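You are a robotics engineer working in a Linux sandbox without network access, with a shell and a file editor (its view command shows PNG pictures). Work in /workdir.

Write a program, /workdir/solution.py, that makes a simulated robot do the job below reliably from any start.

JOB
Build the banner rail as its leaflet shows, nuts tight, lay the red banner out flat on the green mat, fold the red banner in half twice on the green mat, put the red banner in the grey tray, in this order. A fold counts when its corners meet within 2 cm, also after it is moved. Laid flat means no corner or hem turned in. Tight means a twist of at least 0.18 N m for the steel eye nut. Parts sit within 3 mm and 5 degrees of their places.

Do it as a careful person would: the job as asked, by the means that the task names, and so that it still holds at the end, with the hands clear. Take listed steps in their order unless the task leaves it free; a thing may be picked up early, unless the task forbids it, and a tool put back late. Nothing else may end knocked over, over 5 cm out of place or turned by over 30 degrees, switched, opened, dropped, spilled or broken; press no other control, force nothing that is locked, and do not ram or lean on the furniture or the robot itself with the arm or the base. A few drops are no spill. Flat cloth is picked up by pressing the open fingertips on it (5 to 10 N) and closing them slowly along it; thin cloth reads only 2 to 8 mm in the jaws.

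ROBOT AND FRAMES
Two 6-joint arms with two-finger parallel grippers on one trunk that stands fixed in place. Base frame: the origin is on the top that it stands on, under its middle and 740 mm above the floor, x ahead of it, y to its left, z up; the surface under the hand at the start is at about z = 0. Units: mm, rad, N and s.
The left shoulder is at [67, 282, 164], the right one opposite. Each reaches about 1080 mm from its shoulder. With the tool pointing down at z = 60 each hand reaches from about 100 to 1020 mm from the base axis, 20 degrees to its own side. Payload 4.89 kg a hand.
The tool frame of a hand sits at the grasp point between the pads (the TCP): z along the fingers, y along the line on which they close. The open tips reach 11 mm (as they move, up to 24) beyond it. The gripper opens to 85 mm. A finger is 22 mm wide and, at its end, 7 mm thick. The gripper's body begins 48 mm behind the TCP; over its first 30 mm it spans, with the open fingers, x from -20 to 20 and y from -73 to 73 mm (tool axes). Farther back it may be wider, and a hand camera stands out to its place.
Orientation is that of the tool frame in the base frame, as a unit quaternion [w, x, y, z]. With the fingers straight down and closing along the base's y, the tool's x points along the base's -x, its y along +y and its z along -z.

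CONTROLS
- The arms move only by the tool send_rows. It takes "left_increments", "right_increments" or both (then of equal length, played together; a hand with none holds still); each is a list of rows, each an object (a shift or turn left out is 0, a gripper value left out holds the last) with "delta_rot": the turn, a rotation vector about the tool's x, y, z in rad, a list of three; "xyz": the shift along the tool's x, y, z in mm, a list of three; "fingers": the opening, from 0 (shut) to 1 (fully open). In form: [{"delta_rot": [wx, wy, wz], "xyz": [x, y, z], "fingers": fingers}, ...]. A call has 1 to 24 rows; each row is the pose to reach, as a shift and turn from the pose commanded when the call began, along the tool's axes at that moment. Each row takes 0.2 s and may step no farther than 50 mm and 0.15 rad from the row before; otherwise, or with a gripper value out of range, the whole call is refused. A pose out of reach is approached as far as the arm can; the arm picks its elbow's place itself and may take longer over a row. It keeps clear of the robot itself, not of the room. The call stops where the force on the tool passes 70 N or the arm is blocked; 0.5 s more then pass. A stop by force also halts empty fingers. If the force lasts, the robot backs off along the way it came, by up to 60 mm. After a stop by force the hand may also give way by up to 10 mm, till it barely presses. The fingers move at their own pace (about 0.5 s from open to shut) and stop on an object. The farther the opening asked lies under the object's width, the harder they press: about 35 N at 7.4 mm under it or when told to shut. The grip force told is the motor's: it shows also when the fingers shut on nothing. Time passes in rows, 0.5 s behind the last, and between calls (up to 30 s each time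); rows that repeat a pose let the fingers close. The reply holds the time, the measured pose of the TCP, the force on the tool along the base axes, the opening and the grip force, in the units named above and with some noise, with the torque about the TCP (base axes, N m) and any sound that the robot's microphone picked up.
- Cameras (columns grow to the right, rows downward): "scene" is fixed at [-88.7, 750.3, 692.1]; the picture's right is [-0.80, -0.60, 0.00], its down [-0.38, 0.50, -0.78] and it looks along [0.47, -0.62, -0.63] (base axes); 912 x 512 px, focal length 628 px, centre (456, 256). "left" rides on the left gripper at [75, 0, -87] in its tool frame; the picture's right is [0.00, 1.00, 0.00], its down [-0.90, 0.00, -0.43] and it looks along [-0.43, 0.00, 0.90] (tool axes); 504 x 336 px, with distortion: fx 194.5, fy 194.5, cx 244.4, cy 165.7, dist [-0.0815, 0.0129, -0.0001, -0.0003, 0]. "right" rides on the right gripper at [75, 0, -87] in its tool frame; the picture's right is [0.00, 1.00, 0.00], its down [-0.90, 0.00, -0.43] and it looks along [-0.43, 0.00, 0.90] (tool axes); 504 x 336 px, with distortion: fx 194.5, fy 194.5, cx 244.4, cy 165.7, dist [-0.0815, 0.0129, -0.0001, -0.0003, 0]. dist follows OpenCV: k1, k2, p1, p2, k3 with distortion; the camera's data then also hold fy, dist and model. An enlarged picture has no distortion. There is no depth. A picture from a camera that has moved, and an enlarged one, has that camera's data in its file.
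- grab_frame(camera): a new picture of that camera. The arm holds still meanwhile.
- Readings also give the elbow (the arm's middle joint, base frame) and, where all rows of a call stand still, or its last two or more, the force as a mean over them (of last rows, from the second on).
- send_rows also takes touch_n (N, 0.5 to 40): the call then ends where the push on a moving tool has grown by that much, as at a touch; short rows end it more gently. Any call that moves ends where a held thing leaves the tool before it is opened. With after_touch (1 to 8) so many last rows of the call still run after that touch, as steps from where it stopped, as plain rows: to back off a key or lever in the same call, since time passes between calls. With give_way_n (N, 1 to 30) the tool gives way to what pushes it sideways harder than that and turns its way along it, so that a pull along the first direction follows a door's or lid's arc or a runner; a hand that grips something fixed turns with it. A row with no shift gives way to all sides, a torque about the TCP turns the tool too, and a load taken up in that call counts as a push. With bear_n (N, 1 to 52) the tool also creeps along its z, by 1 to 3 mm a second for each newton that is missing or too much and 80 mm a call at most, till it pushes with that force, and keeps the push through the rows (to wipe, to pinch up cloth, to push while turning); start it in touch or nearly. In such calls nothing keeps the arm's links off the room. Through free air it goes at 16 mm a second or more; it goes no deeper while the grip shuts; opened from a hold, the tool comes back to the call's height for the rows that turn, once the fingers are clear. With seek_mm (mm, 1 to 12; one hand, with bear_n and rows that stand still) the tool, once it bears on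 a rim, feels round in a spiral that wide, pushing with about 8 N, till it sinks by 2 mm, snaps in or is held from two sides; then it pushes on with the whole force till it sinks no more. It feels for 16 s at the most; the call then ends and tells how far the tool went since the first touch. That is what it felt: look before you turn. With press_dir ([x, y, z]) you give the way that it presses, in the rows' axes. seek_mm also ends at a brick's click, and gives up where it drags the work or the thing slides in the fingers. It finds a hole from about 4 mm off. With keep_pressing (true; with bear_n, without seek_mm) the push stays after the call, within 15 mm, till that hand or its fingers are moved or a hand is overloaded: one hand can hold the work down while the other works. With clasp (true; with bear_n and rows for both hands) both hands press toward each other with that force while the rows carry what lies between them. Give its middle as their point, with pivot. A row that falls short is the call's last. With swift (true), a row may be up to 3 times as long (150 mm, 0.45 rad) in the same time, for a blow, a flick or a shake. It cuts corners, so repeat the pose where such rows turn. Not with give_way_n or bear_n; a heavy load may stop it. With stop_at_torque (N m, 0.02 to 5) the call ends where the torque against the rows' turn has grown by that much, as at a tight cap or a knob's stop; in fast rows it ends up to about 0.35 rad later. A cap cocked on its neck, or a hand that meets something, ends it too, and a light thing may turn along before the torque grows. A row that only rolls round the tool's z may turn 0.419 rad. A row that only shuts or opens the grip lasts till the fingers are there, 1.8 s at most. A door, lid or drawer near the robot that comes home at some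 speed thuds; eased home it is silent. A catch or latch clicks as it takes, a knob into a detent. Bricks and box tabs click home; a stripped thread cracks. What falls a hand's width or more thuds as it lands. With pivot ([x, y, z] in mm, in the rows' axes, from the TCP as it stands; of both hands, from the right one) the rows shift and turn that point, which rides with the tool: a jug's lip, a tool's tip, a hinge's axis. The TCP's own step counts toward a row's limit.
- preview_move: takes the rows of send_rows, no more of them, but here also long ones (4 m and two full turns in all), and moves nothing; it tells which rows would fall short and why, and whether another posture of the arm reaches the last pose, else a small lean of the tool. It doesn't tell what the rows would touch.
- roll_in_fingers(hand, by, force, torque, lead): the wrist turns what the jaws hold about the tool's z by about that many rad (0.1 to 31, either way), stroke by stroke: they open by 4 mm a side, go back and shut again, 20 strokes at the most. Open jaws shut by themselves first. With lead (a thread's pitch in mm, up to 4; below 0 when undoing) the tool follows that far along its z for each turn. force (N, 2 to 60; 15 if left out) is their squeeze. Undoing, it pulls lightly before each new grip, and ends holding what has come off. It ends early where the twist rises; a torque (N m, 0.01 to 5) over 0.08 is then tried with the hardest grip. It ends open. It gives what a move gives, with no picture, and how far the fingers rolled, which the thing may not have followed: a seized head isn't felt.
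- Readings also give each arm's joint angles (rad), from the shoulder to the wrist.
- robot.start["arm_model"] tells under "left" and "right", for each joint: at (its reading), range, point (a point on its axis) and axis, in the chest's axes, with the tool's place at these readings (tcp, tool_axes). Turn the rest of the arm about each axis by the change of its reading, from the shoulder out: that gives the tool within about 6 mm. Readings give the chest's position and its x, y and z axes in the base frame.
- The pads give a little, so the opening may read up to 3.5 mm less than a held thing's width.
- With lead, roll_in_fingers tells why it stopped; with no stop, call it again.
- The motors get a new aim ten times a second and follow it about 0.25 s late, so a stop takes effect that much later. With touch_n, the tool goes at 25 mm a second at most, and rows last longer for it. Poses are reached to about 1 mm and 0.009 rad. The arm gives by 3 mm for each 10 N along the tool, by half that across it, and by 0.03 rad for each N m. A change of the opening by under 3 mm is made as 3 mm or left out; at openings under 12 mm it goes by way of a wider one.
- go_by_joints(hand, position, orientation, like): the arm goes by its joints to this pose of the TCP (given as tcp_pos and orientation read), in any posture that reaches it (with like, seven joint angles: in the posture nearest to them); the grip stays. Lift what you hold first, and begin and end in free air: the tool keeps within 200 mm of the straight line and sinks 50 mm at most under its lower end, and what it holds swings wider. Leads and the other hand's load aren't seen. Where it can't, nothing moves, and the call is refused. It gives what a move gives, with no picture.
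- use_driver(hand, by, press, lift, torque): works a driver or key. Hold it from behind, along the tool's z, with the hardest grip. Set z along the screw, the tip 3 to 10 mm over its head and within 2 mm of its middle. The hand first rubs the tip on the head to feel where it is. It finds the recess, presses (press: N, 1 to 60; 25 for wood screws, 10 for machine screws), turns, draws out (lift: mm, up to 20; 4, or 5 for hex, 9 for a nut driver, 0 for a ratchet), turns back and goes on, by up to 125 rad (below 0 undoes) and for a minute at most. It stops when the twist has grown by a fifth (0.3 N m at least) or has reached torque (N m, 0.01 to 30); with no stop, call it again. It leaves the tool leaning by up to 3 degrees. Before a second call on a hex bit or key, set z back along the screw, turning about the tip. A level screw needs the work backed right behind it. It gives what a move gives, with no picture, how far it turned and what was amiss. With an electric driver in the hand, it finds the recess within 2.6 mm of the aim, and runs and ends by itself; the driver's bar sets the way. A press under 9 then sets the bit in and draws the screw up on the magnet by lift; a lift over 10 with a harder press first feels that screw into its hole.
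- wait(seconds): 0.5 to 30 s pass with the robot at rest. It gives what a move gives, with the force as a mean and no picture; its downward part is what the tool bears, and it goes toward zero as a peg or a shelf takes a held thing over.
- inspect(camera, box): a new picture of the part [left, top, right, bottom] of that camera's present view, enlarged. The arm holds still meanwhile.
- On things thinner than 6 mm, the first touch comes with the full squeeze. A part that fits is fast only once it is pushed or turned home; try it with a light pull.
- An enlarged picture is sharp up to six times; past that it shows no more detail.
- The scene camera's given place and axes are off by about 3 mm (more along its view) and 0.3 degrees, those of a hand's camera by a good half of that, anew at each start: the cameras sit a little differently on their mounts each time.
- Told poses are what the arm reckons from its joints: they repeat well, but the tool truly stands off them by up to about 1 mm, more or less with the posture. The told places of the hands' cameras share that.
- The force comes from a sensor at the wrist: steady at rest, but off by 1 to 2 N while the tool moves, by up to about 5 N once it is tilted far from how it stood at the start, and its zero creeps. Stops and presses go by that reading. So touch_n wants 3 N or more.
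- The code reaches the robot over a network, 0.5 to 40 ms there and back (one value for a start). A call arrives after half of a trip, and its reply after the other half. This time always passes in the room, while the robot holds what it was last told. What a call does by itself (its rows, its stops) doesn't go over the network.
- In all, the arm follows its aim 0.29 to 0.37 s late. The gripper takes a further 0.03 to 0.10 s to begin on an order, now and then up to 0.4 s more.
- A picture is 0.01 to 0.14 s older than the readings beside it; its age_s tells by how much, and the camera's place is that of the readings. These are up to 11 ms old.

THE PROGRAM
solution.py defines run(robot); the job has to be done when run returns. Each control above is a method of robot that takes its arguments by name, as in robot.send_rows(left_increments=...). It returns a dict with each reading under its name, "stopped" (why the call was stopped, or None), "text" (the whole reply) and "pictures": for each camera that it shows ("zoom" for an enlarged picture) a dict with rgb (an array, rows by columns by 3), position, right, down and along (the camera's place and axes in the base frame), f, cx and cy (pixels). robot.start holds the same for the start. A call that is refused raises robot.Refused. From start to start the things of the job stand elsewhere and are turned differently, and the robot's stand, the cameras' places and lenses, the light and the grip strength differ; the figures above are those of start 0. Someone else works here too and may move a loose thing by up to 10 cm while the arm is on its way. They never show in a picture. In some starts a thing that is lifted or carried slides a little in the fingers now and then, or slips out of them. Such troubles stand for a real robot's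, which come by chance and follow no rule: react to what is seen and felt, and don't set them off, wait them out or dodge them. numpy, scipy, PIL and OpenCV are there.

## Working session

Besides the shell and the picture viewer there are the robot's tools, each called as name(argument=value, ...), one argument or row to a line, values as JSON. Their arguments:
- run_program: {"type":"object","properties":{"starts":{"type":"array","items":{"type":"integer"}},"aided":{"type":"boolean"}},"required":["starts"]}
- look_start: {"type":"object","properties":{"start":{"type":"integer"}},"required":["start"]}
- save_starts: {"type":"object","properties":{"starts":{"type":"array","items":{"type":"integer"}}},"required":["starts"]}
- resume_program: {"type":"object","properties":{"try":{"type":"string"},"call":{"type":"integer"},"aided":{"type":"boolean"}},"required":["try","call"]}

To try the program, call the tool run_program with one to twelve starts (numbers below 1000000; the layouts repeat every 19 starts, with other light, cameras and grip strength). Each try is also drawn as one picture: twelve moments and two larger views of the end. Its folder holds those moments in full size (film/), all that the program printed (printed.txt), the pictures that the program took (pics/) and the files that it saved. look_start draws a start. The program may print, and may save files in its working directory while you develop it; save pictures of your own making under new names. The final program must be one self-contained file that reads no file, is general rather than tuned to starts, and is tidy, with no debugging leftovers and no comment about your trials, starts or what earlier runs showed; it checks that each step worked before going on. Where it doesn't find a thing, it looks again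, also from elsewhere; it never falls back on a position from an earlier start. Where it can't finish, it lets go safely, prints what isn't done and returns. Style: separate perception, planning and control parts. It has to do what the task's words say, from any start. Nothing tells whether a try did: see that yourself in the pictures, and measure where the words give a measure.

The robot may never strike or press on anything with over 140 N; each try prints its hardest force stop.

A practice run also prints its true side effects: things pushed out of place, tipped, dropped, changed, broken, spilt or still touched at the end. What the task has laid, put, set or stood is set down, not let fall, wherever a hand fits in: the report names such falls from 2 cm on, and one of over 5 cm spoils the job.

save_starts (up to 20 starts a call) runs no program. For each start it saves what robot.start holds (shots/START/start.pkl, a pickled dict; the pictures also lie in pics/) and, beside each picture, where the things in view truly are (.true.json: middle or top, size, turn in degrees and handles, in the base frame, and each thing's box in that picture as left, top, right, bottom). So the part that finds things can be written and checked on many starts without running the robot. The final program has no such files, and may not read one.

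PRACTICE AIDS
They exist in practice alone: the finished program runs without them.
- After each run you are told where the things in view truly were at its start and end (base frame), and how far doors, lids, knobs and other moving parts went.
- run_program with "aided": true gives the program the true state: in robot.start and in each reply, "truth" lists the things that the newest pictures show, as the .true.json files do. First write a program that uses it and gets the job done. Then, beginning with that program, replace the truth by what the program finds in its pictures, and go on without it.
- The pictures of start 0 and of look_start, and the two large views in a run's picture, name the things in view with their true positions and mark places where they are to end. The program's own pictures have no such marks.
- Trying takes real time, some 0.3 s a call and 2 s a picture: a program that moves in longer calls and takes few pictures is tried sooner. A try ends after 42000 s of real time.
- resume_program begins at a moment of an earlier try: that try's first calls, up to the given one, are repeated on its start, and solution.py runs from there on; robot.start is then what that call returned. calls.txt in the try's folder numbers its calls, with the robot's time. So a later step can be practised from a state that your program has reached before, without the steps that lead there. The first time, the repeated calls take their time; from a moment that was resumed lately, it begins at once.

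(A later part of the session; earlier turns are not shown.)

View /workdir/view/flat.png

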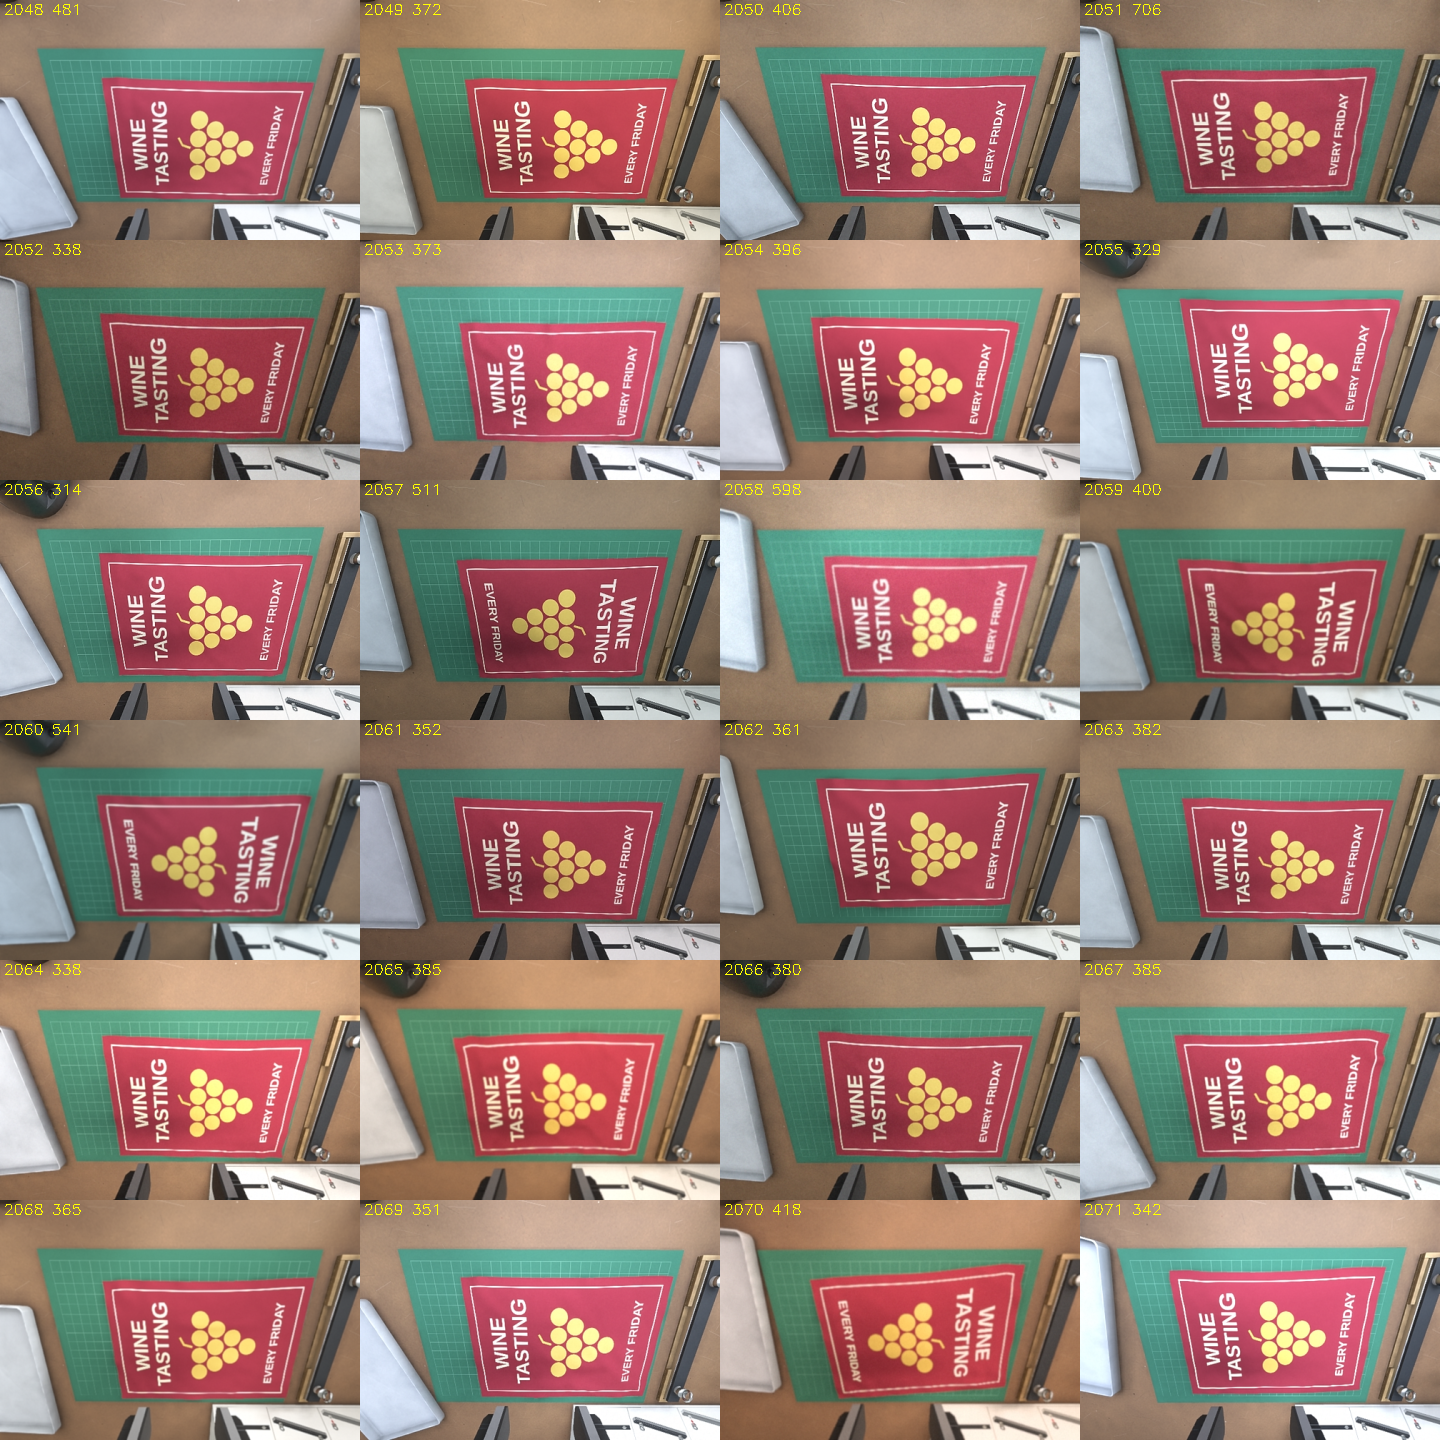

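View /workdir/view/quart.png

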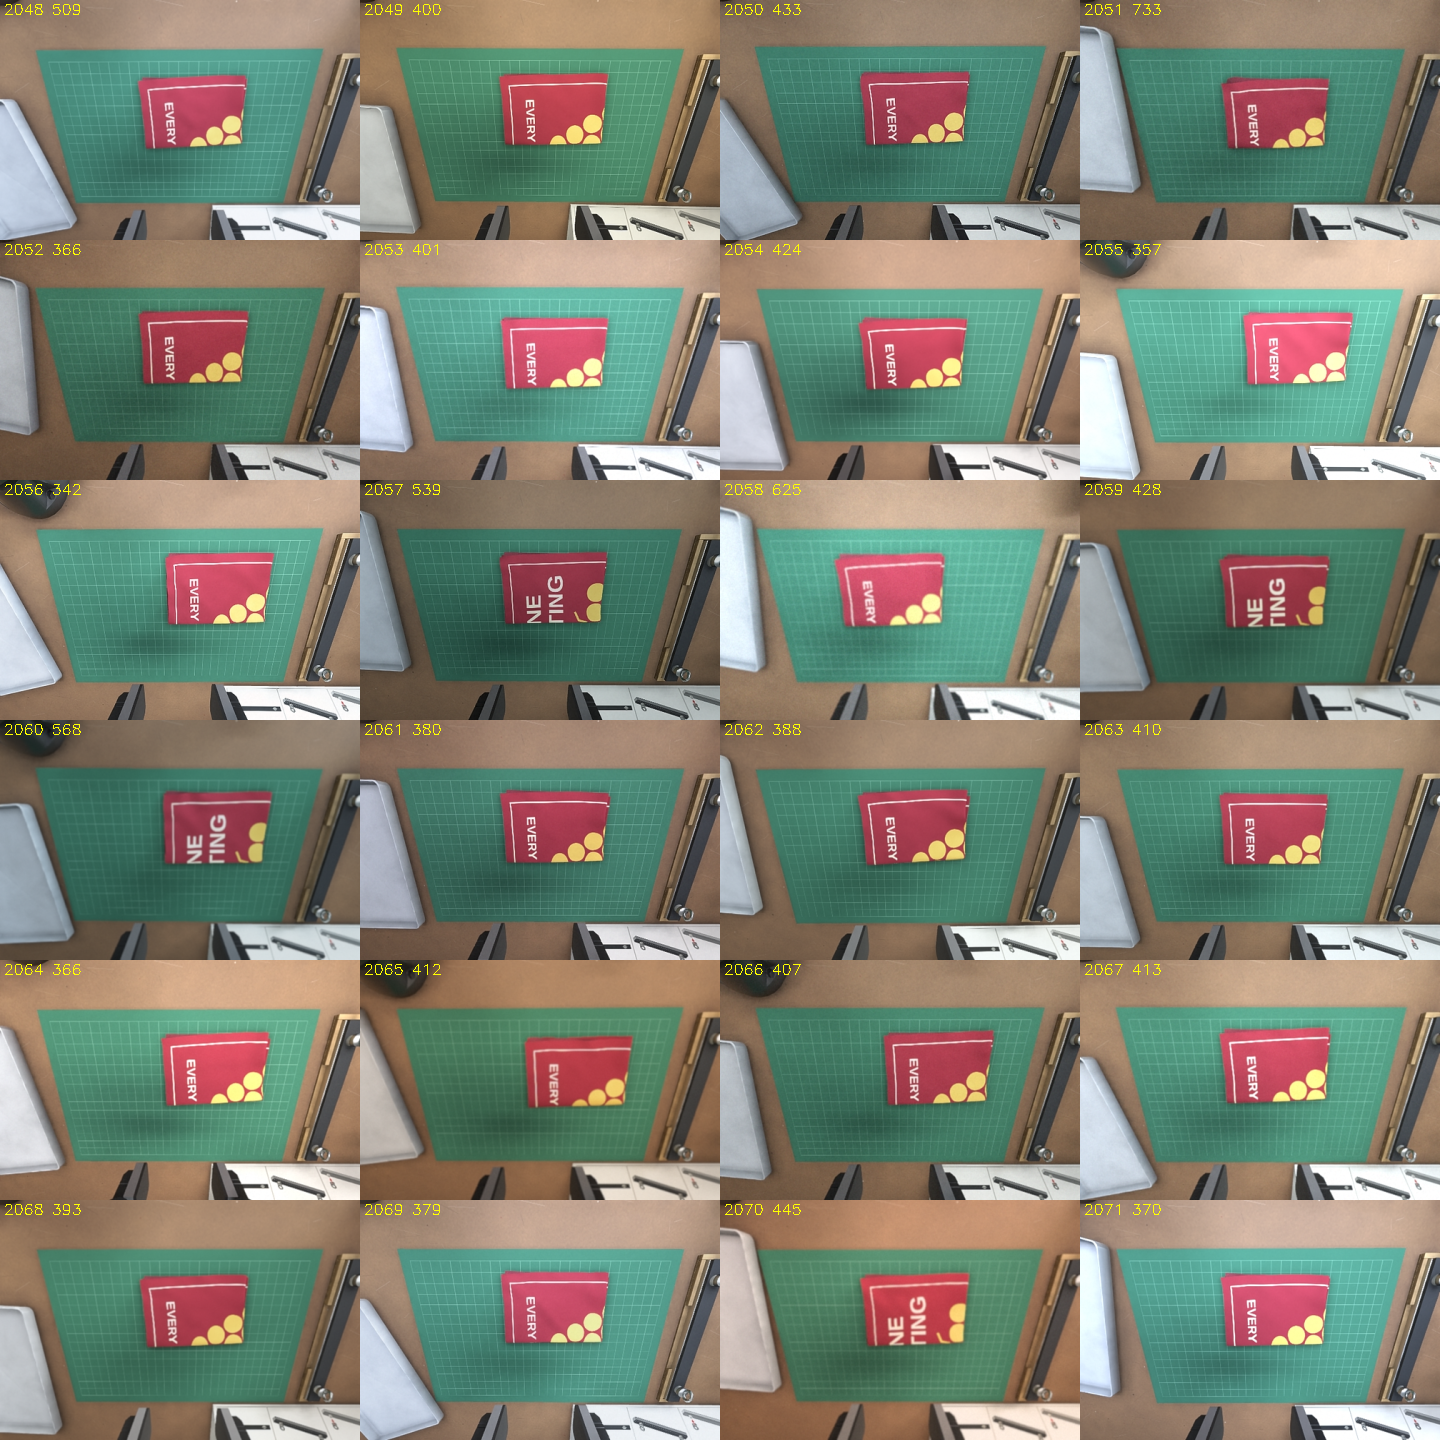

